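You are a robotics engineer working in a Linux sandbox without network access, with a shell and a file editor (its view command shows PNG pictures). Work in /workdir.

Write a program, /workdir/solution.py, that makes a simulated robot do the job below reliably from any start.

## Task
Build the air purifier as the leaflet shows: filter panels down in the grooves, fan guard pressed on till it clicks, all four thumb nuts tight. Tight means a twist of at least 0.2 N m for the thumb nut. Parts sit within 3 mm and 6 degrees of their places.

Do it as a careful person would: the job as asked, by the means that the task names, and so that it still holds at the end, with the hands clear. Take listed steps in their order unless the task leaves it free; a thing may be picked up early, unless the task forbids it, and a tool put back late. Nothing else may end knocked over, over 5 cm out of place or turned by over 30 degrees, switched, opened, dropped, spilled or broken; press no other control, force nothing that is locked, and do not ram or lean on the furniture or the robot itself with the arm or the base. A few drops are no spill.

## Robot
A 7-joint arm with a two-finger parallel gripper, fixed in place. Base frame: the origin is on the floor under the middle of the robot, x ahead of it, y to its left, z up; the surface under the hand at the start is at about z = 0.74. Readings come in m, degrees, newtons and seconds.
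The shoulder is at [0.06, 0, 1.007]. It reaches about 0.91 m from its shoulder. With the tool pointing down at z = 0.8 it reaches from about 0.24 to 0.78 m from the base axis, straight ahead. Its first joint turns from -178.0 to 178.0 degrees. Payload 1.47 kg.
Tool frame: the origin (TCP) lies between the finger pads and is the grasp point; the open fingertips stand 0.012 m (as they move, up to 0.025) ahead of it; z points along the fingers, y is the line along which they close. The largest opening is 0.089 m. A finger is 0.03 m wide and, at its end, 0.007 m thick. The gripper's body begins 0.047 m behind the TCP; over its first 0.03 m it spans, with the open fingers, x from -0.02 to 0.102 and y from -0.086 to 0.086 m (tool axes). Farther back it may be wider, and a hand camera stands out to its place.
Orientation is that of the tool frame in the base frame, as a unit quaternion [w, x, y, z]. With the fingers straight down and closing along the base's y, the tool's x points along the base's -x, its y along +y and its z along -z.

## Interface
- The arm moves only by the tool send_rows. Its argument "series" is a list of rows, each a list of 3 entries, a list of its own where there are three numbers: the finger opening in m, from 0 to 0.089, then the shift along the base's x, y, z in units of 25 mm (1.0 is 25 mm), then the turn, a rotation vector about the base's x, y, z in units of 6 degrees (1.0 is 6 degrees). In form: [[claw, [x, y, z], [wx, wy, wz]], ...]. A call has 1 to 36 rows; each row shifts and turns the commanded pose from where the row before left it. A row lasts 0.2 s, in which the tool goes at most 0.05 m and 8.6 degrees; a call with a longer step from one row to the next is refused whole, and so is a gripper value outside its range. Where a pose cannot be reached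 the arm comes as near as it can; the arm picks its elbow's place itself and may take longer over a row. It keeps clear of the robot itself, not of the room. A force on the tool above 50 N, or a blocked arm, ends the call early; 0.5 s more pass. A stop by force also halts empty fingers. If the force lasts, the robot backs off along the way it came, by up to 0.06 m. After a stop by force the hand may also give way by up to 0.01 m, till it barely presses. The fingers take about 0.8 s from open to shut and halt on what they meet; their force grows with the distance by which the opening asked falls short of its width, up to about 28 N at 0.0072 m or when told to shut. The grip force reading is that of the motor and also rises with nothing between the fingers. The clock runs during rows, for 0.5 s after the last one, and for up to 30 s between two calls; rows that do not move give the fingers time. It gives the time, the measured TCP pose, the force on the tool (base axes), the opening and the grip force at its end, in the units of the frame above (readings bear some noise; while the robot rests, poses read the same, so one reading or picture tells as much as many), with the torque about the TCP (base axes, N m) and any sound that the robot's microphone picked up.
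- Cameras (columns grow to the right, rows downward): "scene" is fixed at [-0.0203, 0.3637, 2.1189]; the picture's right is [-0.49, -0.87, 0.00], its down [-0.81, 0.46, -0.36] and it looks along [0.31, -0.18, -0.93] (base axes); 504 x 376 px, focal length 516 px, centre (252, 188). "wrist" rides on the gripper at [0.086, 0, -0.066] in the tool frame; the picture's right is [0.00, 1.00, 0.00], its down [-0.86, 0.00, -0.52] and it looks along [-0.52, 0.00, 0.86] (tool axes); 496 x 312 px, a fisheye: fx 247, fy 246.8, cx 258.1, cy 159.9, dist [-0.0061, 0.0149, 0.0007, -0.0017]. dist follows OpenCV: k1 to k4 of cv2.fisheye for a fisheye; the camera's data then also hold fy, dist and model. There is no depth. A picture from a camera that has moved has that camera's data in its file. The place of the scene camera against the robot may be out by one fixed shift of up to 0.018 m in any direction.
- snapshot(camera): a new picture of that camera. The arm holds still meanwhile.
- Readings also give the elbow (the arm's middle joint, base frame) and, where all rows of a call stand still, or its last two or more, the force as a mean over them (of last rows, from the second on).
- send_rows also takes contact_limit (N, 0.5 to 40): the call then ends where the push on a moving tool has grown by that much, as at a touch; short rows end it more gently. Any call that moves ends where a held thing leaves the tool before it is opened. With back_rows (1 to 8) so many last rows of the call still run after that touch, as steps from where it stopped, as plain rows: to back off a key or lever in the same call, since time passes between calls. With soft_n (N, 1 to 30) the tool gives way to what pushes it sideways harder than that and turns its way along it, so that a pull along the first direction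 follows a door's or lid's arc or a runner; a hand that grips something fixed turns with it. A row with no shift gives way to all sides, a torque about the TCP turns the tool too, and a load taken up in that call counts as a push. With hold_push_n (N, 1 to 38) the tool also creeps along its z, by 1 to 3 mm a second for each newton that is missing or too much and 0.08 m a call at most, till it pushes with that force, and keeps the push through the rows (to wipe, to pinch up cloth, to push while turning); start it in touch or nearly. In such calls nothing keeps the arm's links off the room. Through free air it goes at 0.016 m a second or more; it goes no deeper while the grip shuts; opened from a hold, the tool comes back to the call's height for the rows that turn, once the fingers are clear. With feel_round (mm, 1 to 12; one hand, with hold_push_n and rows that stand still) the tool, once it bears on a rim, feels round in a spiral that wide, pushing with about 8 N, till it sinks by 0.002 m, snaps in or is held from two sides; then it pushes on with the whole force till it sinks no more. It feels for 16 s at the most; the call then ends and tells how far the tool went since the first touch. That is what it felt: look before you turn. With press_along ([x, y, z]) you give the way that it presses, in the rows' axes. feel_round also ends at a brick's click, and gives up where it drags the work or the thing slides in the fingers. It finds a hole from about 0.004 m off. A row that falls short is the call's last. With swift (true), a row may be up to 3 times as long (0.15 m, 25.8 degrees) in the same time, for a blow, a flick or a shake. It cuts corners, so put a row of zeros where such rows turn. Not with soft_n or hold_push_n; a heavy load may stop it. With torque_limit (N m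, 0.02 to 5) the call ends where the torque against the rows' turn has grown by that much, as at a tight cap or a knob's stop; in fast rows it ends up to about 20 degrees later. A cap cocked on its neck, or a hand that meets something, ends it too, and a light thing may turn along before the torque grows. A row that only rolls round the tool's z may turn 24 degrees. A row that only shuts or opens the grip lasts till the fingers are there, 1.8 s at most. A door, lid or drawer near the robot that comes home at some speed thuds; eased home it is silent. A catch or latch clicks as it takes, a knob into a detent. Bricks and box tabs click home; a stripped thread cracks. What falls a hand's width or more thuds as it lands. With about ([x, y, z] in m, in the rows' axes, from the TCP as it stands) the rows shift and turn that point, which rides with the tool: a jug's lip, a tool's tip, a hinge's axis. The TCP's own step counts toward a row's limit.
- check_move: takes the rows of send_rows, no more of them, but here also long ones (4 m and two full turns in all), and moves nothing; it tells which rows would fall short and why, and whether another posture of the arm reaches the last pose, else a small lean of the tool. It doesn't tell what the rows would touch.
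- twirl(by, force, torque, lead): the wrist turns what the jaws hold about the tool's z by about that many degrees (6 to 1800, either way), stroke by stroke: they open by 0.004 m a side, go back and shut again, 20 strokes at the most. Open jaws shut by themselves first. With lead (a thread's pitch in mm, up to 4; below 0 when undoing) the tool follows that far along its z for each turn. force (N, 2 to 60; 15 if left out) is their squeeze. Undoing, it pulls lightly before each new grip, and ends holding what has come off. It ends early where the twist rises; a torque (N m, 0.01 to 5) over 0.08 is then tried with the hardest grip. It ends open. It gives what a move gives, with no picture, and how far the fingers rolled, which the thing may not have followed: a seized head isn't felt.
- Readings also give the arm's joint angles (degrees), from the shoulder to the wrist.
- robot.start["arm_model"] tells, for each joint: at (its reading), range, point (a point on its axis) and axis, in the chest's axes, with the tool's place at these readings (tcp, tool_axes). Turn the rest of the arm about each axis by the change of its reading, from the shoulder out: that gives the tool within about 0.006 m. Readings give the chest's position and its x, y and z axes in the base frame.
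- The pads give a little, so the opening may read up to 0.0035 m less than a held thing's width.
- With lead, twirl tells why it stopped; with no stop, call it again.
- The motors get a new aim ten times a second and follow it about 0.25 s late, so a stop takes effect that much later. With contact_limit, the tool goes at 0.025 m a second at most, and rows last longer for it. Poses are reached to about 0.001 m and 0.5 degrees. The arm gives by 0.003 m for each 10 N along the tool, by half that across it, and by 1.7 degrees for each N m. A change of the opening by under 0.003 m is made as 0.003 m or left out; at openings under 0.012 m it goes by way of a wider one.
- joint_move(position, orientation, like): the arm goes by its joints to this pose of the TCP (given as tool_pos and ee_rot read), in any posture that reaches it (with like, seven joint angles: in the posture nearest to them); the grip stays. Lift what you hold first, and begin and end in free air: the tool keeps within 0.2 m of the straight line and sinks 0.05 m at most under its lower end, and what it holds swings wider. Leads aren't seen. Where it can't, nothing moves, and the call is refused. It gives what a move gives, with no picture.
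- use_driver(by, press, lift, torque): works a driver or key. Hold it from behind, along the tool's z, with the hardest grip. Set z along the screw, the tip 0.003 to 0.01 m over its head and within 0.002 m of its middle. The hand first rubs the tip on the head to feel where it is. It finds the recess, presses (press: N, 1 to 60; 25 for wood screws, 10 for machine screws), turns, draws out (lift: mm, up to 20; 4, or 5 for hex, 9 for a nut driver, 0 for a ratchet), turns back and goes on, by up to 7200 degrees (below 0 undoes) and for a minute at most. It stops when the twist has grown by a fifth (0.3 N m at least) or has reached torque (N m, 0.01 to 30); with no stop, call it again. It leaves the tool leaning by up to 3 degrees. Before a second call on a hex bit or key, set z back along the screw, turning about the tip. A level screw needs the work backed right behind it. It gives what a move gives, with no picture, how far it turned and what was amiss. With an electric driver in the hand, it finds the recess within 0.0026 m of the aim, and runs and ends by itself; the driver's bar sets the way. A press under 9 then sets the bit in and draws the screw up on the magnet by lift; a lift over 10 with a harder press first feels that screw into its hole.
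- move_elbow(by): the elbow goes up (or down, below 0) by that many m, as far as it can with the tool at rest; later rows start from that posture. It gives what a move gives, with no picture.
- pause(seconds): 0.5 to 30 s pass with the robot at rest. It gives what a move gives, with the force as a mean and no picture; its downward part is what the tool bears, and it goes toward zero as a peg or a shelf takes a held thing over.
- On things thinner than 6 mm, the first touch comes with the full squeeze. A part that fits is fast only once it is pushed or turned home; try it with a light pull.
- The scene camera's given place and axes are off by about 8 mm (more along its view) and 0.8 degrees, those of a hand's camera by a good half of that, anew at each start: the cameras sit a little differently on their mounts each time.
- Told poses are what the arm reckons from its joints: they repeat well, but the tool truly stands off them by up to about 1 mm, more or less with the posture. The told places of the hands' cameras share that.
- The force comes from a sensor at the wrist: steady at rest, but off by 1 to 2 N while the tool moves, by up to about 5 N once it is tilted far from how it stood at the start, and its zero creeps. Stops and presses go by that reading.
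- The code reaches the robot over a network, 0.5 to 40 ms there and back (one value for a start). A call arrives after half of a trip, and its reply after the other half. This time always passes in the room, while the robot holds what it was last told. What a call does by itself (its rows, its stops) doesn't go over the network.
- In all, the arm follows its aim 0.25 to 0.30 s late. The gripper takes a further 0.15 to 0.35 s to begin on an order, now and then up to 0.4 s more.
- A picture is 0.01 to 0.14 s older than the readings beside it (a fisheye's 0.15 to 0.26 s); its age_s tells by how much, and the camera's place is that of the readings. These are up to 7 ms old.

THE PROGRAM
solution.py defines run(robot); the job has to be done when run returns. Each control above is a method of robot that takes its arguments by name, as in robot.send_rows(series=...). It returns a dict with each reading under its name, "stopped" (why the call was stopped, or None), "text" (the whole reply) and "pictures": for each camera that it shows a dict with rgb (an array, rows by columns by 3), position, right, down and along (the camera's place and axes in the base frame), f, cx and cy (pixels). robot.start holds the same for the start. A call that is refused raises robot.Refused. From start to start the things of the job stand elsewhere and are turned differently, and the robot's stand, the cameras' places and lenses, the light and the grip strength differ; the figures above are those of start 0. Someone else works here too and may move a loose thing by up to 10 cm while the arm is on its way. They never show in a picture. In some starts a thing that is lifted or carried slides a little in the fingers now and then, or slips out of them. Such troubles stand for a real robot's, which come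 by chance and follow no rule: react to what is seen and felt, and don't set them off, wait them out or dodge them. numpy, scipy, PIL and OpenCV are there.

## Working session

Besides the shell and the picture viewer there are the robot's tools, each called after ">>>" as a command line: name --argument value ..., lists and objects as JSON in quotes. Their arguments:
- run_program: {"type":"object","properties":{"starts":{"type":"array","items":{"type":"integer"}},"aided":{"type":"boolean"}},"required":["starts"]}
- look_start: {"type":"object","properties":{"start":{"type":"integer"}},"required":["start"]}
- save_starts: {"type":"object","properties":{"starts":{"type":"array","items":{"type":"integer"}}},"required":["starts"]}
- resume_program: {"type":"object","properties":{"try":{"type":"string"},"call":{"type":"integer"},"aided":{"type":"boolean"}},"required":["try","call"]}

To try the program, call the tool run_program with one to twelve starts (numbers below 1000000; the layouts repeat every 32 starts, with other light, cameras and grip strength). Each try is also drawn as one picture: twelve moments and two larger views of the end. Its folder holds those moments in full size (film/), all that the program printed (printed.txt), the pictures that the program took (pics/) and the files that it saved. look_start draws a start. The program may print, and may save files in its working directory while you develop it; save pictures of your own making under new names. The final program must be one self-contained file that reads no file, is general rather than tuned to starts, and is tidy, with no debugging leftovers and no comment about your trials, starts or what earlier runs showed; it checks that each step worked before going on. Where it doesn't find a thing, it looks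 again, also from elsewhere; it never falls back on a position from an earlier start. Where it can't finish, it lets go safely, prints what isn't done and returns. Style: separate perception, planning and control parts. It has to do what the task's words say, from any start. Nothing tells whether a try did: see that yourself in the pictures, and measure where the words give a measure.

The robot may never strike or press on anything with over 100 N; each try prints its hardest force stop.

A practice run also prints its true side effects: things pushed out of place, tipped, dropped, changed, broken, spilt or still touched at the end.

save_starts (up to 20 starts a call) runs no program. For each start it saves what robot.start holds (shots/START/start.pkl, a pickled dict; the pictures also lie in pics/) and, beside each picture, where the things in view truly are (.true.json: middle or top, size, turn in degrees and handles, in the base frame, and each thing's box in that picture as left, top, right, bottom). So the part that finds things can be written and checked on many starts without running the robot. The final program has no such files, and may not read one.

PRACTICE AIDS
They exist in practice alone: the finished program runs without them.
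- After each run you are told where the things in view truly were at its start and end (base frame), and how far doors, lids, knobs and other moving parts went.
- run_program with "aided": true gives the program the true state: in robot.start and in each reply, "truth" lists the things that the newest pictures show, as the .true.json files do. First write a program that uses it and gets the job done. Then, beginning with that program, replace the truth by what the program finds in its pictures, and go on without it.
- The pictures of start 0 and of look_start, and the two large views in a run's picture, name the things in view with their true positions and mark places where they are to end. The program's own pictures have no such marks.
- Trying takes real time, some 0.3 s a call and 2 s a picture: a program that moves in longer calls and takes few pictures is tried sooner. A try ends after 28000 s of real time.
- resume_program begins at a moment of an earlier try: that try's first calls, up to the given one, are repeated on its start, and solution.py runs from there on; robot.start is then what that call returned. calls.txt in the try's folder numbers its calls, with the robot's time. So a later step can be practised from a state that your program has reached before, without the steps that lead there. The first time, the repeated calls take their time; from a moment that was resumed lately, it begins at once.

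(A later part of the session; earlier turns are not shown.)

```bash
cd /workdir && wc -l src/*.py && cat src/80_builder.py src/99_run.py
```

```text
   80 src/10_geometry.py
  267 src/20_shapes.py
  144 src/30_vision.py
   71 src/35_fit.py
  182 src/40_find.py
  116 src/45_scene.py
  108 src/50_reach.py
  197 src/55_grasp.py
  107 src/70_arm.py
  342 src/80_builder.py
    8 src/99_run.py
 1622 total


# ======================================================================================
# Control: looking round, picking, carrying and building in
# ======================================================================================

NAMES = {"post": "corner posts", "panel": "filter panels", "deck": "fan deck", "fan": "fan unit",
         "guard": "fan guard", "nut": "thumb nuts"}          # in the leaflet's order
LOOKOUT_RADIUS, LOOKOUT_HEIGHT = 0.48, 1.08
RESTS_AT = {"guard": 0.001, "nut": 0.006}      # how far over its seat a part stays until it is pressed or screwed
NUT_PITCH, NUT_TORQUE = 1.0, 0.28
HARDEST_PRESS = 44.0


class Mishap(Exception):
    """A step did not work; the place, if there is one, has to be looked over again."""

    def __init__(self, message, place=None):
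        super().__init__(message)
        self.place = place


class Load:
    """A part in the hand: the tool's pose in the part's frame, and how well pictures of it agree as a rule."""

    def __init__(self, part, hold, grasp, usual):
        self.part, self.hold, self.grasp, self.usual = part, hold, grasp, usual


class Builder:
    def __init__(self, robot):
        self.arm, self.scene, self.load = Arm(robot), Scene(), None
        self.finished = []

    # ---------------------------------------------------------------- moving and looking

    def relief(self, but=None):
        return Relief(self.scene.without(but) + self.scene.racks)

    def look(self):
        view = self.arm.look()
        if self.load:
            view.carried.append(self.load.part.at(view.tool @ inverse(self.load.hold)))
        return view

    def check_load(self):
        if self.load and self.arm.width < 0.5 * self.load.grasp.width:
            part, self.load = self.load.part, None
            raise Mishap(f"the {part.kind} has slipped out of the fingers", self.arm.tool[:3, 3])

    def go(self, target):
        """Takes the hand, with its load, to a pose over the table."""
        points = hand_points(round(max(self.arm.width, self.arm.opening), 3))
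        if self.load:
            low, high = self.load.part.shape.extent
            points = np.vstack([points, apply(inverse(self.load.hold), box_points(low / MM, high / MM, 12))])
        stopped = self.arm.travel(plan_route(self.arm.aim, drawn_in(target), self.arm.wrist, points, self.relief()))
        trace(" go", state(self.arm, stopped))  #dbg
        self.check_load()
        if stopped:
            raise Mishap(f"the arm was stopped on its way: {stopped}", self.arm.tool[:3, 3])

    def look_from(self, angle, radius, height, wrist):
        self.go(tool_down(at_bearing(angle, radius, height), angle + 180 + wrist))
        return self.look()

    def sweep(self):
        """Pictures of the whole table, taken on the way to one end of it and then to the other."""
        angle, way, views = bearing(self.arm.aim[:3, 3]), -np.sign(self.arm.wrist) or 1.0, []
        for way in (way, -way):
            for _ in range(9):
                views.append(self.look_from(angle, LOOKOUT_RADIUS, LOOKOUT_HEIGHT, -90 * way))
                ahead = [at_bearing(angle + way * more, radius, TABLE)
                         for more in (22, 26, 30) for radius in np.arange(0.35, 0.8, 0.04)]
                if not table_shows(views[-1], np.array(ahead)) or abs(angle + 18 * way) > 125:
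                    break
                angle += 18 * way
        return views

    def look_round(self, place):
        """Pictures of a place from four sides."""
        angle, radius, way = bearing(place), radius_of(place), np.sign(self.arm.wrist) or 1.0
        return [self.look_from(angle + side * np.degrees(back / max(radius, 0.4)), np.clip(radius + out, 0.3, 0.6), 1.03, 90 * side)
                for side, back, out in ((way, 0.12, -0.06), (way, -0.02, 0.06), (-way, -0.02, 0.06), (-way, 0.12, -0.06))]

    def calibrate(self, base):
        """Finds how the camera truly sits by looking at the base from four sides; None if it is not the base."""
        way, mount = np.sign(self.arm.wrist) or 1.0, self.arm.mount
        views = [self.look_from(bearing(base.position), radius_of(base.position), 0.985, way * wrist)
                 for wrist in (130, 45, -45, -130)]
        fit = Fit([base], views, (), (20, 14, 8, 5, 3, 2), mount=mount)
        trace("calibration", fit.agreement, six(mount.error), versus(base))  #dbg
        if fit.agreement > 0.7:
            return views
        mount.error = np.eye(4)
        return None

    def survey(self):
        """Looks over the whole table for the parts that are not known."""
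        self.arm.grip(OPEN)
        views, area = self.sweep(), ((-0.35, -0.85), (1.05, 1.0))
        if not self.scene.all("base"):
            for base in find(Atlas(views, *area), "base", 3, least=0.2):
                close = self.calibrate(base)
                if close:
                    self.scene.parts.append(base)
                    self.scene.places.append(base.position[:2])
                    views += close
                    break
            else:
                raise Mishap("the base was not found")
        self.scene.take_in(views, *area)

    def review(self, place):
        """Looks again at what stands round a place."""
        self.arm.grip(OPEN)
        views = self.look_round(place)
        if gap(place, self.scene.base.position) < 0.25:
            self.scene.find_assembly(views)
        self.scene.take_in(views, place - 0.36, place + 0.36)

    def locate_assembly(self, view):
        """Corrects the pose of what is built so far, with more pictures if the one does not fix it."""
        views, over = [view], self.arm.aim
        for side in (1, -1, 0):
            fit, motion = self.scene.fit_assembly(views)
            if fit.agreement > 0.55 and fit.doubt < 0.00025:
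                self.scene.move_assembly(motion)
                return
            if side:
                away = np.sign((self.scene.base.position - over[:3, 3]) @ over[:3, 1] + 1e-6) * side
                self.go(shifted(over, 0.07 * away * over[:3, 1] + 0.04 * EZ))
                views.append(self.look())
        if not self.scene.find_assembly(views + self.look_round(self.scene.base.position)):
            raise Mishap("the base is not where it was", self.scene.base.position)

    def locate_load(self, view):
        """Corrects how the part sits in the hand."""
        self.check_load()
        placed, agreement = self.scene.fit_held(view, self.load.usual)
        if agreement > 0.35:
            self.load.hold = inverse(placed) @ view.tool
        return self.arm.tool @ inverse(self.load.hold)

    # ---------------------------------------------------------------- picking and putting down

    def free_seats(self, kind):
        taken = [part.seat for part in self.scene.all(kind)]
        return {number: self.scene.base.pose @ seat for number, seat in enumerate(SEATS[kind]) if number not in taken}

    def choose(self, kind):
        """The loose part of the kind that is easiest to take, and the grasp for it."""
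        options = []
        for part in self.scene.loose(kind):
            relief = self.relief(but=part)
            options.append((*plan_grasp(part, self.free_seats(kind), relief, relief), part))
        cost, grasp, part = min(options, key=lambda option: option[0])
        trace(kind, cost, part.position * 1000, "lean", grasp and np.degrees(lean_of(part.pose @ grasp.hold)))  #dbg
        if grasp is None:
            raise Mishap(f"no {kind} can be reached", part.position)
        return part, grasp

    def pick(self, part, grasp):
        arm, scene = self.arm, self.scene

        def over(clearance):
            tool = part.pose @ grasp.hold
            tips = apply(tool, hand_points(round(grasp.opening, 3)))[:, 2].min()
            top = max(corners[:, 2].max() for corners in solid_corners(part))
            return drawn_in(shifted(tool, EZ * (top + clearance - tips)))

        arm.grip(grasp.opening)
        self.go(over(0.014))
        view = self.look()
        if not scene.confirm(part, [view], (10, 6, 3, 2)):
            raise Mishap(f"the {part.kind} is not where it was", part.position)
        arm.move(over(0.006), rest=0)
        stopped = arm.follow(line(arm.aim, part.pose @ grasp.hold, 0.005), rest=1, contact_limit=5)
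        trace(" down", state(arm, stopped))  #dbg
        if stopped or scene.confirm(part, [self.look()]) is False:
            arm.move(over(0.02))
            raise Mishap(f"the fingers did not get round the {part.kind}", part.position)
        arm.grip(0.0)
        trace(" shut", state(arm))  #dbg
        if not -0.004 < arm.width - grasp.width < 0.005:
            arm.grip(grasp.opening)
            arm.move(over(0.02))
            raise Mishap(f"the fingers did not close on the {part.kind}", part.position)
        view = self.look()
        scene.parts.remove(part)
        part.pose = squeezed(part, view.tool, grasp)
        fit = Fit([part], [view], scene.parts, (5, 3, 2), about_axis(NEAR_BY * (0.2, 0.2, 1, 1, 1, 0.2), part.kind))
        self.load = Load(part, inverse(part.pose) @ view.tool, grasp, fit.agreement)
        trace("  hold", fit.agreement, fit.expected, diff(self.load.hold, grasp.hold), versus(part))  #dbg

    def let_go(self, place):
        """Opens the fingers and takes the part as standing at the place."""
        part, width = self.load.part, self.load.grasp.width
        self.load, part.pose = None, place
        self.arm.grip(width + 0.012)
        self.scene.parts.append(part)
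        return part

    def put_down(self):
        """Stands the load on a free spot of the table, well within reach."""
        arm, load = self.arm, self.load
        load.part.pose = arm.tool @ inverse(load.hold)
        place = free_spot(load.part, load.hold, load.grasp.width, self.scene.spots(), self.relief())
        if place is None:
            raise Mishap(f"there is no free spot for the {load.part.kind}")
        self.go(shifted(place @ load.hold, 0.03 * EZ))
        self.locate_load(self.look())
        arm.move(shifted(place @ load.hold, 0.012 * EZ))
        stopped = arm.lower(arm.aim[2, 3] - 0.018, 3)
        trace(" put down", state(arm, stopped))  #dbg
        self.check_load()
        self.let_go(place)

    # ---------------------------------------------------------------- building in

    def insert(self):
        """Carries the load to the best free seat and lowers it in; returns the part."""
        arm, load, kind = self.arm, self.load, self.load.part.kind
        entry, rest = ENTRY[kind], RESTS_AT.get(kind, 0.0)
        cost, seat, yaw = best_placing(kind, load.hold, load.grasp.width, self.free_seats(kind), self.relief(), entry + 0.015)
        if cost == np.inf:
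            return self.put_down()

        def place():
            return self.free_seats(kind)[seat] @ upright(0, 0, 0, yaw)

        def over(height, aside=np.zeros(3)):
            return shifted(place() @ load.hold, height * EZ + aside)

        self.go(over(entry + 0.022))
        view = self.look()
        self.locate_load(view)
        self.locate_assembly(view)
        if gap(arm.aim[:3, 3], over(0)[:3, 3]) > 0.02:
            self.go(over(entry + 0.022))
        arm.move(over(entry + 0.010))
        self.locate_load(self.look())
        centre, lowest, height, tries = np.zeros(3), np.inf, entry, 0
        while tries < len(FEELS):
            aside = centre + FEELS[tries]
            arm.move(over(height + 0.003, aside), rest=2 if height == entry else 1)
            unloaded = arm.force
            stopped = arm.lower(over(rest - 0.004)[2, 3], 6)
            height = self.locate_load(self.look())[2, 3] - place()[2, 3]
            trace(" lowered", tries, aside * 1000, "height", height * 1000, state(arm, stopped))  #dbg
            if height < rest + 0.0025:
                part = self.let_go(shifted(place(), rest * EZ))
                part.seat = seat
                return part
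            if height < lowest - 0.003:
                centre, lowest, tries = aside, height, 0
            tries += 1
        arm.move(over(entry + 0.022, centre))
        self.put_down()
        raise Mishap(f"the {kind} did not go in")

    def inspect(self, part):
        """Checks from above that a part sits in its place."""
        base = self.scene.base.position
        self.arm.move(drawn_in(shifted(self.arm.aim, EZ * max(0.04, part.shape.extent[1][2] - 0.06))))
        view = self.look()
        fit, motion = self.scene.fit_assembly([view])
        if fit.agreement > 0.55 and fit.doubt < 0.0005:
            self.scene.move_assembly(motion)
        trial = part.at(part.pose)
        fit = Fit([trial], [view], self.scene.without(part), (8, 5, 3, 2), about_axis(NEAR_BY * (0.3, 0.3, 4, 1, 1, 1), part.kind))
        trace("  inspect", fit.agreement, fit.expected, diff(trial.pose, part.pose), versus(trial))  #dbg

    def press(self, guard):
        """Presses on the guard's knob, harder and harder, till it clicks."""
        arm = self.arm
        arm.grip(0.0)
        knob = apply(guard.pose, guard.shape.extent[1] * EZ) + EZ * fingertip_reach(0.0)
        arm.move(tool_down(knob + 0.008 * EZ, tool_yaw(arm.aim)), rest=3)
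        unloaded, clicked = arm.force, False
        arm.lower(knob[2] - 0.004, 4)
        for _ in range(30):
            push = arm.force - unloaded
            clicked |= "heard" in arm.reading
            trace(" press", state(arm))  #dbg
            if clicked or push[2] > HARDEST_PRESS or arm.reading["stopped"] and push[2] > 20:
                break
            arm.follow([shifted(arm.aim, push * (1, 1, 0) / 6000 - EZ * (0.003 if push[2] < 30 else 0.0015))], rest=2)
        arm.move(tool_down(knob + 0.03 * EZ, tool_yaw(arm.aim)), step=0.008)
        if not clicked:
            raise Mishap("the guard did not click")
        guard.pose = shifted(guard.pose, -RESTS_AT["guard"] * EZ)

    def tighten(self, nut):
        """Screws down a nut that sits on its rod."""
        arm, scene = self.arm, self.scene
        trial = nut.at(nut.pose)
        fit = Fit([trial], [self.look()], scene.without(nut), (8, 5, 3, 2), about_axis(NEAR_BY * (0.3, 0.3, 3, 1, 1, 1), "nut"))
        trace("  nut", fit.agreement, fit.expected, diff(trial.pose, nut.pose), versus(trial))  #dbg
        grasp = tool_down(nut.position + EZ * (fingertip_reach(0.026) + 0.0035), tool_yaw(arm.aim))
        arm.move(grasp)
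        for _ in range(4):
            stopped = arm.twirl(by=1440, lead=NUT_PITCH, torque=NUT_TORQUE)
            trace(" twirl", arm.reading["fingers rolled"], arm.reading["strokes"], state(arm), stopped)  #dbg
            if stopped:
                break
        nut.pose = shifted(nut.pose, -RESTS_AT["nut"] * EZ)

    def build_one(self, kind):
        if not self.scene.loose(kind):
            self.survey()
        if not self.scene.loose(kind):
            raise Mishap(f"no {kind} was found")
        part, grasp = self.choose(kind)
        self.pick(part, grasp)
        if not grasp.firm:
            return self.put_down()
        if self.insert():
            if kind == "nut":
                self.tighten(part)
            self.inspect(part)
            if kind == "guard":
                self.press(part)
            self.finished.append(part)

    def build(self):
        self.survey()
        trace("found", [(part.kind, versus(part)[9:24]) for part in self.scene.parts])  #dbg
        for kind in NAMES:
            for _ in range(len(SEATS[kind]) * 2 + 4):
                if self.free_seats(kind):
                    try:
                        self.build_one(kind)
                    except Mishap as mishap:
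                        trace("MISHAP", mishap)  #dbg
                        if self.load:
                            self.put_down()
                        if mishap.place is not None:
                            self.review(mishap.place)
            if self.free_seats(kind):
                raise Mishap(f"the {NAMES[kind]} could not be built in")
        self.go(shifted(self.arm.aim, 0.1 * EZ))


def run(robot):
    builder = Builder(robot)
    try:
        builder.build()
    except Mishap as mishap:
        print("Not finished:", mishap)
```

```bash
cd /workdir && cat src/45_scene.py src/70_arm.py exp/dbg.py
```

```text
# ======================================================================================
# Perception: keeping track of the parts
# ======================================================================================

COUNTS = {"base": 1, "leaflet": 1, "deck": 1, "guard": 1, "panel": 4, "fan": 1, "post": 4, "nut": 4}
NEAR_BY = np.array([0.004, 0.004, 0.0007, 1e-5, 1e-5, 0.05])      # the spread of a pose that is well known
SLIDING = np.array([0.0004, 0.0004, 0.004, 0.004, 0.004, 0.004])  # of a part that may have slid down in the fingers
ASKEW = np.array([0.004, 0.004, 0.004, 0.1, 0.1, 0.1])


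def about_axis(spread, kind):
    """The spread, without any turn for a round part."""
    return spread * (1, 1, 1, 1, 1, 1e-4) if kind in ROUND else spread


class Scene:
    """The parts that stand on the table or are built in."""

    def __init__(self):
        self.parts, self.racks, self.places = [], [], []

    def all(self, kind):
        return [part for part in self.parts if part.kind == kind]

    def loose(self, kind=None):
        return [part for part in self.parts if part.seat is None and kind in (None, part.kind)
                and part.kind not in ("base", "leaflet")]

    @property
    def base(self):
        return self.all("base")[0]

    @property
    def assembly(self):
        return [self.base] + [part for part in self.parts if part.seat is not None]

    def without(self, part):
        return [other for other in self.parts if other is not part]

    def spots(self):
        """Points that must be table, since they lie among places where parts have stood."""
        hull = cv2.convexHull(np.array(self.places, np.float32))
        grid = product(np.arange(-0.3, 0.8, 0.025), np.arange(-0.7, 0.7, 0.025))
        return [np.array(spot) for spot in grid if cv2.pointPolygonTest(hull, spot, False) > 0]

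    def take_in(self, views, low, high):
        """Checks the loose parts against the views, and looks in the area for those that are missing."""
        for part in self.loose():
            if self.confirm(part, nearest_views(views, part, 3)) is False:
                self.parts.remove(part)
        atlas = Atlas(views, low, high)
        atlas.add(list(self.parts))
        for kind, count in COUNTS.items():
            if len(self.all(kind)) < count:
                found = find(atlas, kind, count - len(self.all(kind)))
                atlas.add(found)
                self.parts += found
                self.places += [part.position[:2] for part in found if kind != "leaflet"]
                self.racks += [Part("rack", part.pose) for part in found if kind == "panel"]

    def confirm(self, part, views, reaches=(6, 4, 2, 2)):
        """Corrects a part's pose by the views; False if it is not there, None if they do not tell."""
        trial = part.at(part.pose)
        fit = Fit([trial], views, self.without(part), reaches, about_axis(NEAR_BY * (3, 3, 1, 1, 1, 4), part.kind))
        trace("  confirm", part.kind, fit.agreement, fit.expected, diff(trial.pose, part.pose), versus(trial))  #dbg
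        if fit.expected < 20:
            return None
        if fit.agreement < GOOD[part.kind] - 0.05:
            return False
        part.pose = trial.pose
        return True

    def fit_assembly(self, views, reaches=(6, 4, 2, 2), spread=NEAR_BY, motion=np.eye(4)):
        """Fits what is built so far as one body; returns the fit and the motion that it asks for."""
        copies = [part.at(motion @ part.pose) for part in self.assembly]
        lead = [part for part in copies if part.kind in ("deck", "guard")] or copies
        others = copies + [part for part in self.parts if part not in self.assembly]
        before = lead[0].pose
        fit = Fit(lead, views, others, reaches, spread)
        trace("  assembly", fit.agreement, fit.expected, fit.doubt * 1000, diff(lead[0].pose, before), versus(lead[0]))  #dbg
        return fit, lead[0].pose @ inverse(before) @ motion

    def move_assembly(self, motion):
        for part in self.assembly:
            part.pose = motion @ part.pose

    def find_assembly(self, views):
        """Looks for what is built so far round its last place; tells whether it was found."""
        lead = ([part for part in self.assembly if part.kind == "deck"] or [self.base])[0]
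        atlas = Atlas(views, lead.position - 0.3, lead.position + 0.3)
        motions = [np.eye(4)]
        for _, guess in atlas.candidates(lead.kind, 5, lead.position[2]):
            turned = wrap(yaw_of(guess) - yaw_of(lead.pose), 90) + yaw_of(lead.pose)
            motions.append(upright(*guess[:3, 3], turned) @ inverse(lead.pose))
        fits = [self.fit_assembly(views, (14, 8, 5, 3, 2), ON_TABLE, motion) for motion in motions]
        fit, motion = max(fits, key=lambda result: result[0].agreement)
        if fit.agreement > 0.55:
            self.move_assembly(motion)
        return fit.agreement > 0.55

    def fit_held(self, view, usual):
        """Fits the part in the hand, which may have slid; returns its pose and how well that agrees."""
        held, results = view.carried[1], []
        start, up = held.pose, EZ * MM
        for drop, spread in ((0, SLIDING), (4, SLIDING), (8, SLIDING), (13, SLIDING), (2, ASKEW), (7, ASKEW)):
            held.pose = shifted(start, -drop * up)
            fit = Fit([held], [view], self.parts, (6, 4, 2, 2) if spread is SLIDING else (16, 10, 6, 3, 2),
                      about_axis(spread, held.kind), view.tool[:3, 3])
            results.append((fit.agreement - (0.1 if spread is ASKEW else 0), held.pose))
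            if fit.agreement > usual - 0.08:
                break
        agreement, held.pose = max(results, key=lambda result: result[0])
        trace("  held", len(results), agreement, fit.expected, diff(held.pose, start), versus(held))  #dbg
        return held.pose, agreement

# ======================================================================================
# Control: the arm, the gripper and the wrist camera
# ======================================================================================

OPEN = 0.089


class Arm:
    """Sends poses as rows and keeps track of the pose that the robot has been told."""

    def __init__(self, robot):
        self.robot, self.reading = robot, robot.start
        self.aim, self.checks = self.tool, 1
        self.opening = OPEN
        self.mount = Mount(inverse(self.tool) @ camera_pose(robot.start["pictures"]["wrist"]))

    @property
    def tool(self):
        w, x, y, z = self.reading["ee_rot"]
        return pose(self.reading["tool_pos"], Rotation.from_quat([x, y, z, w]).as_matrix())

    @property
    def width(self):
        return self.reading["width"]

    @property
    def force(self):
        return np.array(self.reading.get("mean force", self.reading["ft_force"]))

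    @property
    def wrist(self):
        """The hand's turn from the middle of its range, on the side where the last joint is."""
        joint = self.reading["joint angles"][6]
        return wrap(wrist_angle(self.aim) + joint) - joint

    def look(self):
        return View(self.robot.snapshot(camera="wrist")["pictures"]["wrist"], self.mount, self.width)

    def follow(self, poses, rest=0, **options):
        """Goes through the poses and rests for some rows; tells why it was stopped, if it was."""
        poses = list(poses)
        poses += [poses[-1] if poses else self.aim] * rest
        for first in range(0, len(poses), 36):
            rows, aims = [], [self.aim]
            for target in poses[first:first + 36]:
                shift = np.round(target[:3, 3] - aims[-1][:3, 3], 4)
                rotation = np.round(np.degrees(rotvec(target @ inverse(aims[-1]))), 1)
                if np.abs(shift).max() < 1.5e-4 and np.abs(rotation).max() < 0.15:
                    shift, rotation = np.zeros(3), np.zeros(3)
                rows.append([float(self.opening), (shift / 0.025).tolist(), (rotation / 6).tolist()])
                aims.append(pose(aims[-1][:3, 3] + shift, turn(np.radians(rotation)) @ aims[-1][:3, :3]))
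            self.reading = self.robot.send_rows(series=rows, **options)
            self.aim, stopped = aims[-1], self.reading["stopped"]
            touch = re.match(r"stopped in row (\d+).*lies on the row's line", stopped or "")
            if "soft_n" in options or "hold_push_n" in options or (stopped and not touch):
                self.lose_track()
            elif touch:
                self.aim = nearest_between(aims[int(touch[1]) - 1], aims[int(touch[1])], self.tool)
            elif "out of reach" in self.reading["text"]:
                self.lose_track()
            if stopped:
                return stopped
        return None

    def lose_track(self):
        self.aim, self.checks = self.tool, 0

    def regain_track(self):
        """In free air the tool stands where it was told to, which corrects the record of that."""
        self.checks = min(self.checks + 1, 3)
        off = self.tool @ inverse(self.aim)
        self.aim = pose(self.aim[:3, 3] + (self.tool[:3, 3] - self.aim[:3, 3]) / self.checks,
                        turn(rotvec(off) / self.checks) @ self.aim[:3, :3])

    def move(self, target, step=0.03, rest=1, **options):
        """A straight move in free air."""
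        stopped = self.follow(line(self.aim, target, step), rest, **options)
        self.regain_track()
        return stopped

    def travel(self, path):
        """Follows a path through free air, and puts the elbow back up if it has swung aside."""
        poses = [step for a, b in zip(path, path[1:]) for step in line(a, b, 0.045, 8.3)]
        stopped = self.follow(poses, rest=2)
        if not stopped:
            self.regain_track()
            aside = (np.array(self.reading["elbow"]) - SHOULDER) @ heading(bearing(self.aim[:3, 3]) + 90)
            if abs(aside) > 0.16:
                trace(" elbow", np.array(self.reading["elbow"]) * 1000, aside)  #dbg
                self.reading = self.robot.move_elbow(by=0.2)
                trace("   now", np.array(self.reading["elbow"]) * 1000, diff(self.tool, self.aim))  #dbg
        return stopped

    def lower(self, height, limit):
        """Goes straight down to the height, or till the push grows by the limit; tells if it touched."""
        return self.follow(line(self.aim, shifted(self.aim, EZ * (height - self.aim[2, 3])), 0.004), contact_limit=limit)

    def grip(self, opening):
        self.opening = opening
        self.follow([], rest=2)

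    def twirl(self, **options):
        self.reading = self.robot.twirl(**options)
        self.lose_track()
        self.opening = self.width
        return self.reading["stopped"]
import pickle as _pickle, time as _time, traceback as _tb
_KIND={'purifier base':'base','corner post':'post','filter panel':'panel','fan deck':'deck','fan unit':'fan','fan guard':'guard','thumb nut':'nut'}
_OUT=[]; _LOG=[]; _TRUTH=[[]]
def trace(*a):
    if _OUT: print(*[(' '.join('%.1f'%v for v in x).join('[]') if isinstance(x,np.ndarray) else '%.2f'%x if isinstance(x,(float,np.floating)) else x) for x in a],file=_OUT[0],flush=True)
def six(m): return np.r_[m[:3,3]*1000,np.degrees(rotvec(m))]
def diff(a,b): return np.r_[(a[:3,3]-b[:3,3])*1000,np.degrees(rotvec(a@inverse(b)))]
def versus(part):
    c=part.middle; T=[t for t in _TRUTH[0] if _KIND.get(t['name'])==part.kind]
    if not T: return ''
    t=min(T,key=lambda t:np.linalg.norm(np.array(t['centre'])-c))
    return 'vs truth %.1f %.1f %.1f yaw %.1f tilt %.1f/%d'%(*((c-np.array(t['centre']))*1000),0 if part.kind in ROUND else wrap(yaw_of(part.pose)-t['yaw'],90),tilt_of(part.pose),t['tilt'])
def state(a,stop=None):
    return '#%d t%d z%.1f off[%.1f %.1f %.1f] F[%.1f %.1f %.1f] w%.1f %s %s'%(_CALLS[0],a.reading['time_s'],(a.tool[2,3]-TABLE)*1000,*diff(a.tool,a.aim)[:3],*a.force,a.width*1000,(stop or '').replace('the force on the tool changed by as much as was asked','touch').split('; the commanded')[0][:110],a.reading.get('heard',''))
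_CALLS=[0]
class _Spy:
    def __init__(s,r): s.r=r; s.start=r.start; s.Refused=r.Refused; _TRUTH[0]=r.start.get('truth',[])
    def __getattr__(s,n):
        def f(**k):
            out=getattr(s.r,n)(**k); _CALLS[0]+=1
            if out.get('truth'): _TRUTH[0]=out['truth']
            if out.get('heard'): trace('HEARD',out['heard'],_CALLS[0])
            return out
        return f
_look=Builder.look
def _logged_look(s):
    v=_look(s); _B[:]=[s]
    _LOG.append(dict(call=_CALLS[0],rgb=v.rgb.astype(np.uint8),told=v.told,width=s.arm.width,truth=_TRUTH[0],parts=[(p.kind,p.pose.copy(),p.seat) for p in s.scene.parts],held=[(p.kind,p.pose.copy()) for p in v.carried[1:]]))
    return v
_B=[]; Builder.look=_logged_look
_run=run
def run(robot):
    _OUT.append(open('out.txt','w')); t0=_time.process_time()
    try: _run(_Spy(robot))
    except Exception: trace(_tb.format_exc()); print('CRASH')
    finally:
        trace('cpu',_time.process_time()-t0)
        if _B:
            m=_B[0].arm.mount; pic={k:v for k,v in robot.start['pictures']['wrist'].items() if k!='rgb'}
            _pickle.dump(dict(log=_LOG,told=m.told,error=m.error,pic=pic),open('log.pkl','wb'))
```

```bash
cd /workdir && cat src/10_geometry.py src/20_shapes.py
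```

```text
"""Assembles the air purifier: posts, filter panels, fan deck, fan, guard and thumb nuts."""
import re
from functools import lru_cache
from itertools import product

import cv2
import numpy as np
from scipy import ndimage
from scipy.spatial.transform import Rotation

MM = 0.001
EX, EY, EZ = np.eye(3)


# ======================================================================================
# Geometry
# ======================================================================================

def pose(position=(0, 0, 0), rotation=None):
    """A 4 x 4 pose from a position and a rotation matrix."""
    matrix = np.eye(4)
    matrix[:3, 3] = position
    if rotation is not None:
        matrix[:3, :3] = rotation
    return matrix


def turn(vector):
    return Rotation.from_rotvec(np.asarray(vector, float)).as_matrix()


def rotvec(rotation):
    return Rotation.from_matrix(rotation[:3, :3]).as_rotvec()


def upright(x, y, z, yaw=0.0):
    """The pose of a thing that stands upright, turned by yaw degrees."""
    return pose((x, y, z), turn(EZ * np.radians(yaw)))


def shifted(matrix, offset):
    return pose(matrix[:3, 3] + offset, matrix[:3, :3])


def inverse(matrix):
    return pose(-matrix[:3, :3].T @ matrix[:3, 3], matrix[:3, :3].T)


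def apply(matrix, points):
    return np.asarray(points, float) @ matrix[:3, :3].T + matrix[:3, 3]


def yaw_of(matrix):
    return np.degrees(np.arctan2(matrix[1, 0], matrix[0, 0]))


def tilt_of(matrix):
    return np.degrees(np.arccos(np.clip(matrix[2, 2], -1, 1)))


def azimuth(point):
    return np.degrees(np.arctan2(point[1], point[0]))


def heading(yaw):
    return np.array([np.cos(np.radians(yaw)), np.sin(np.radians(yaw)), 0.0])


def wrap(angle, period=360.0):
    return (angle + period / 2) % period - period / 2


def unit(vectors):
    return vectors / np.maximum(np.linalg.norm(vectors, axis=-1, keepdims=True), 1e-12)


def gap(a, b):
    """The level distance between two points."""
    return float(np.hypot(a[0] - b[0], a[1] - b[1]))


# ======================================================================================
# Models of the parts (mm; the origin is the middle of a part's foot)
# ======================================================================================

DARK, TEAL, WHITE, GOLD, STEEL, CREASE = range(6)      # how a face looks; a crease may not show at all


class Shape:
    """Solids that hide what lies behind them, and edges that can be found in a picture.

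    An edge sample holds its point, its tangent, the normal of the face that it borders,
    the way out of that face, the face's look, and the depth of the side face beyond it
    (0: the edge counts only as an outline; infinite: it is painted on).
    """

    def __init__(self, look):
        self.look = look
        self.boxes, self.tubes, self.walls, self.samples = [], [], [], []

    def box(self, low, high):
        self.boxes.append((np.minimum(low, high) * MM, np.maximum(low, high) * MM))

    def tube(self, outer, z0, z1, inner=0.0, at=(0, 0), look=None, count=0):
        self.tubes.append(np.array([*at, inner, outer, z0, z1]) * MM)
        if count:
            self.walls.append((self.tubes[-1], self.look if look is None else look, count))

    def edge(self, start, end, face, out, count, look=None, side=0.0):
        start, end = np.array(start, float), np.array(end, float)
        for share in (np.arange(count) + 1.0) / (count + 1.0):
            self._sample(start + share * (end - start), unit(end - start), face, out, look, side)

    def rim(self, radius, z, count, face="top", at=(0, 0), look=None, side=0.0):
        """A circle that borders a top, a hole in a top, or the upper or lower end of a wall."""
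        for angle in (np.arange(count) + 0.5) * 360.0 / count:
            radial = heading(angle)
            normal, out = {"top": (EZ, radial), "hole": (EZ, -radial),
                           "foot": (radial, -EZ), "brim": (radial, EZ)}[face]
            self._sample(np.array([*at, z]) + radius * radial, np.cross(EZ, radial), normal, out, look, side)

    def block(self, low, high, step, look=None, axes=(0, 1, 2), solid=True):
        """A box with those of its edges that run along the given axes."""
        low, high = np.minimum(low, high).astype(float), np.maximum(low, high).astype(float)
        if solid:
            self.box(low, high)
        for along in axes:
            for face, out in (((along + 1) % 3, (along + 2) % 3), ((along + 2) % 3, (along + 1) % 3)):
                for up, over in ((1, 1), (1, -1), (-1, 1), (-1, -1)):
                    start = low.copy()
                    start[face] = (high if up > 0 else low)[face]
                    start[out] = (high if over > 0 else low)[out]
                    end = start.copy()
                    end[along] = high[along]
                    count = max(1, int(round((high - low)[along] / step)))
                    self.edge(start, end, up * np.eye(3)[face], over * np.eye(3)[out], count, look)

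    def plate(self, half, z0, z1, count):
        """A square plate with the outline of its top."""
        self.box((-half, -half, z0), (half, half, z1))
        for angle in range(0, 360, 90):
            out, along = heading(angle), heading(angle + 90)
            middle = half * out + z1 * EZ
            self.edge(middle - half * along, middle + half * along, EZ, out, count, side=z1 - z0)

    def _sample(self, point, tangent, face, out, look, side):
        self.samples.append([*(point * MM), *tangent, *face, *out, self.look if look is None else look, side * MM])

    def finish(self):
        self.samples = np.array(self.samples, float).reshape(-1, 14)
        self.low = np.array([b[0] for b in self.boxes]).reshape(-1, 3)
        self.high = np.array([b[1] for b in self.boxes]).reshape(-1, 3)
        self.tubes = np.array(self.tubes, float).reshape(-1, 6)
        x, y, _, r, z0, z1 = self.tubes.T
        corners = np.vstack([self.low, self.high, np.c_[x - r, y - r, z0], np.c_[x + r, y + r, z1]])
        self.extent = corners.min(0), corners.max(0)
        self.middle = (self.extent[0] + self.extent[1]) / 2
        self.radius = np.linalg.norm(self.extent[1] - self.middle)
        return self

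    def edges_from(self, eye):
        """All edge samples, with the outlines of round walls as seen from the eye."""
        rows = [self.samples]
        for (x, y, _, radius, z0, z1), look, count in self.walls:
            away = eye[:2] - (x, y)
            distance = np.hypot(*away)
            if distance < 1.2 * radius:
                continue
            for sign in (1, -1):
                out = heading(azimuth(away) + sign * np.degrees(np.arccos(radius / distance)))
                face = np.cross(out, EZ) * sign
                for z in z0 + (z1 - z0) * (np.arange(count) + 1.0) / (count + 1.0):
                    rows.append([[*(np.array([x, y, z]) + radius * out), *EZ, *face, *out, look, -1.0]])
        return np.vstack(rows)

    def first_hit(self, eye, rays):
        """How far along each ray, in lengths of that ray, the first solid lies."""
        rays = np.where(np.abs(rays) < 1e-9, 1e-9, rays)[:, None, :]
        a, b = (self.low - eye) / rays, (self.high - eye) / rays
        enter, leave = np.minimum(a, b).max(2), np.maximum(a, b).min(2)
        hits = [np.where((enter < leave) & (enter > 0), enter, np.inf)]
        if len(self.tubes):
            a, b = (self.tubes[:, 4] - eye[2]) / rays[..., 2], (self.tubes[:, 5] - eye[2]) / rays[..., 2]
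            offset = eye[:2] - self.tubes[:, :2]
            speed = (rays[..., :2] ** 2).sum(2)
            nearest = -(rays[..., :2] * offset).sum(2) / speed
            miss = (offset ** 2).sum(1) - nearest ** 2 * speed
            inner, outer = (np.sqrt(np.maximum(self.tubes[:, k] ** 2 - miss, 0) / speed) for k in (2, 3))
            enter = np.maximum(np.minimum(a, b), nearest - outer)
            leave = np.minimum(np.maximum(a, b), nearest + outer)
            enter = np.where(np.abs(enter - nearest) < inner, nearest + inner, enter)
            hits.append(np.where((enter < leave) & (enter > 0), enter, np.inf))
        return np.hstack(hits).min(1)


D = dict(base_half=83.6, base_z=23., rod_at=66., rod_half=3.75, rod_z=113., tip_r=2.95, tip_z=133.,
         post_half=13.8, post_rib=7.1, post_core=9.0, post_bore=4.9, post_z=89.3,
         pan_x=56.0, pan_y=5.75, pan_z=88.3,
         deck_half=83.9, deck_z=7.3, hole_r=3.6, hole_at=66., col_out=49.45, col_in=44.7, col_z=28.5,
         fan_r=43.7, fan_z=16.4, hub_r=16., hub_z=32.85, gold_r=11.1,
         guard_r=53.1, guard_z=37.4, knob_r=15., knob_z=49.9,
         nut_r=13.1, nut_z0=4.2, nut_z=15.2, nut_boss=8., brass_r=5.7, nut_bore=2.8)
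CORNERS = ((1, 1), (-1, 1), (-1, -1), (1, -1))


def base_shape():
    shape = Shape(WHITE)
    shape.plate(D['base_half'], 0, D['base_z'], 36)
    for corner in CORNERS:
        at = D['rod_at'] * np.array(corner)
        shape.block((*(at - D['rod_half']), D['base_z']), (*(at + D['rod_half']), D['rod_z']), 11, STEEL, axes=(2,))
        shape.tube(D['tip_r'], D['rod_z'], D['tip_z'], at=at, look=STEEL, count=5)
    return shape.finish()


def post_shape():
    shape = Shape(DARK)
    h, rib, core = D['post_half'], D['post_half'] - D['post_rib'], D['post_core']
    shape.block((-core, -core, 0), (core, core, D['post_z']), 4, axes=(0, 1))
    for x, y in CORNERS:
        shape.block((x * rib, y * rib, 0), (x * h, y * h, D['post_z']), 3.4, axes=(0, 1))
        shape.block((x * rib, y * rib, 0), (x * h, y * h, D['post_z']), 6, axes=(2,), solid=False)
    for angle in range(0, 360, 90):
        out, along, top = heading(angle), heading(angle + 90), D['post_z'] * EZ
        for depth, start, end, count, side in ((h, -h, -rib, 3, 7), (h, rib, h, 3, 7), (core, -rib, rib, 5, 4)):
            shape.edge(top + depth * out + start * along, top + depth * out + end * along, out, EZ, count, CREASE, side)
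        bore = top + D['post_bore'] * out
        shape.edge(bore - 5 * along, bore + 5 * along, EZ, -out, 4, CREASE, 10)
    return shape.finish()


def panel_shape():
    shape = Shape(TEAL)
    x, y, z = D['pan_x'], D['pan_y'], D['pan_z']
    shape.block((-x, -y, 0), (x, y, z), 4.2)
    for sign in (1, -1):
        shape.edge((sign * x, -y, z), (sign * x, y, z), EZ, sign * EX, 8, CREASE, z)
    return shape.finish()


def deck_shape():
    shape = Shape(WHITE)
    shape.plate(D['deck_half'], 0, D['deck_z'], 36)
    shape.tube(D['col_out'], D['deck_z'], D['col_z'], inner=D['col_in'])
    shape.rim(D['col_in'], D['col_z'], 48, "hole", look=CREASE, side=22)
    shape.rim(D['col_out'], D['col_z'], 48, "top", look=CREASE, side=22)
    for corner in CORNERS:
        shape.rim(D['hole_r'], D['deck_z'], 12, "hole", at=D['hole_at'] * np.array(corner), side=np.inf)
    return shape.finish()


def fan_shape():
    shape = Shape(DARK)
    shape.tube(D['fan_r'], 0, D['fan_z'], count=3)
    shape.tube(D['hub_r'], D['fan_z'], D['hub_z'])
    shape.rim(D['fan_r'], D['fan_z'], 60)
    shape.rim(D['fan_r'], 0, 60, "foot")
    shape.rim(D['gold_r'], D['hub_z'], 30, look=GOLD, side=np.inf)
    return shape.finish()


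def guard_shape():
    shape = Shape(TEAL)
    shape.tube(D['guard_r'], 0, D['guard_z'], count=6)
    shape.tube(D['knob_r'], D['guard_z'], D['knob_z'])
    shape.rim(D['guard_r'], D['guard_z'], 72)
    shape.rim(D['guard_r'], 0, 72, "foot")
    shape.rim(D['guard_r'], D['guard_z'], 72, "brim", look=CREASE, side=3)
    shape.rim(D['knob_r'], D['knob_z'], 30, look=CREASE, side=14)
    return shape.finish()


def nut_shape():
    shape = Shape(DARK)
    shape.tube(D['nut_r'], D['nut_z0'], D['nut_z'], count=2)
    shape.tube(D['nut_boss'], 0, D['nut_z0'])
    shape.rim(D['nut_r'], D['nut_z'], 30)
    shape.rim(D['nut_r'], D['nut_z0'], 30, "foot")
    shape.rim(D['brass_r'], D['nut_z'], 20, look=GOLD, side=np.inf)
    shape.rim(D['nut_bore'], D['nut_z'], 12, "hole", look=CREASE, side=6)
    return shape.finish()


def leaflet_shape():
    """A board that leans back along x."""
    shape = Shape(WHITE)
    foot, top, half = np.array([0.0, 0.0, 5.0]), np.array([148.0, 0.0, 265.0]), 210.0 * EY
    up = unit(top - foot)
    for low in np.arange(0, 1, 0.05):
        shape.box(foot + low * (top - foot) - half + 6 * EX, foot + (low + 0.05) * (top - foot) + half + 6 * EX)
    for start, end, out in ((foot - half, foot + half, -up), (top - half, top + half, up),
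                            (foot - half, top - half, -EY), (foot + half, top + half, EY)):
        shape.edge(start, end, np.cross(up, EY), out, 30, side=np.inf)
    return shape.finish()


def rack_shape():
    """The piece of the rack in which one panel stands."""
    shape = Shape(WHITE)
    shape.box((-60, -34, -10), (60, 34, 18))
    return shape.finish()


def fingertip_reach(opening):
    """How far the fingertips stand ahead of the TCP; the fingers swing on 55 mm links."""
    return np.sqrt(0.055 ** 2 - (opening / 2 - 0.009) ** 2) - 0.030


def hand_shape(opening):
    """The fingers, a little oversize, in the tool's frame."""
    shape = Shape(DARK)
    half, tip = opening / 2 / MM, fingertip_reach(opening) / MM
    for sign in (1, -1):
        shape.box((-15.5, sign * (half - 0.3), tip - 18), (15.5, sign * (half + 8), tip + 0.5))
        shape.box((-15.5, sign * (half - 0.3), tip - 46), (15.5, sign * (half + 12), tip - 18))
        shape.box((-18, sign * (half + 2), tip - 80), (18, sign * (half + 22), tip - 46))
        shape.box((-18, sign * (half + 22), tip - 80), (18, sign * (half + 42), tip - 53))
    shape.box((-40, -60, -200), (40, 60, -55))
    return shape.finish()


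def all_shapes():
    return {"base": base_shape(), "post": post_shape(), "panel": panel_shape(), "deck": deck_shape(),
            "fan": fan_shape(), "guard": guard_shape(), "nut": nut_shape(), "leaflet": leaflet_shape(),
            "rack": rack_shape()}


SHAPES = all_shapes()


class Part:
    """A thing and its pose in the base frame. Once it is built in, it has the number of its seat."""

    def __init__(self, kind, matrix, shape=None):
        self.kind, self.pose, self.shape = kind, matrix, shape or SHAPES[kind]
        self.seat = None

    @property
    def position(self):
        return self.pose[:3, 3]

    @property
    def middle(self):
        return apply(self.pose, self.shape.middle)

    def at(self, matrix):
        return Part(self.kind, matrix, self.shape)
```

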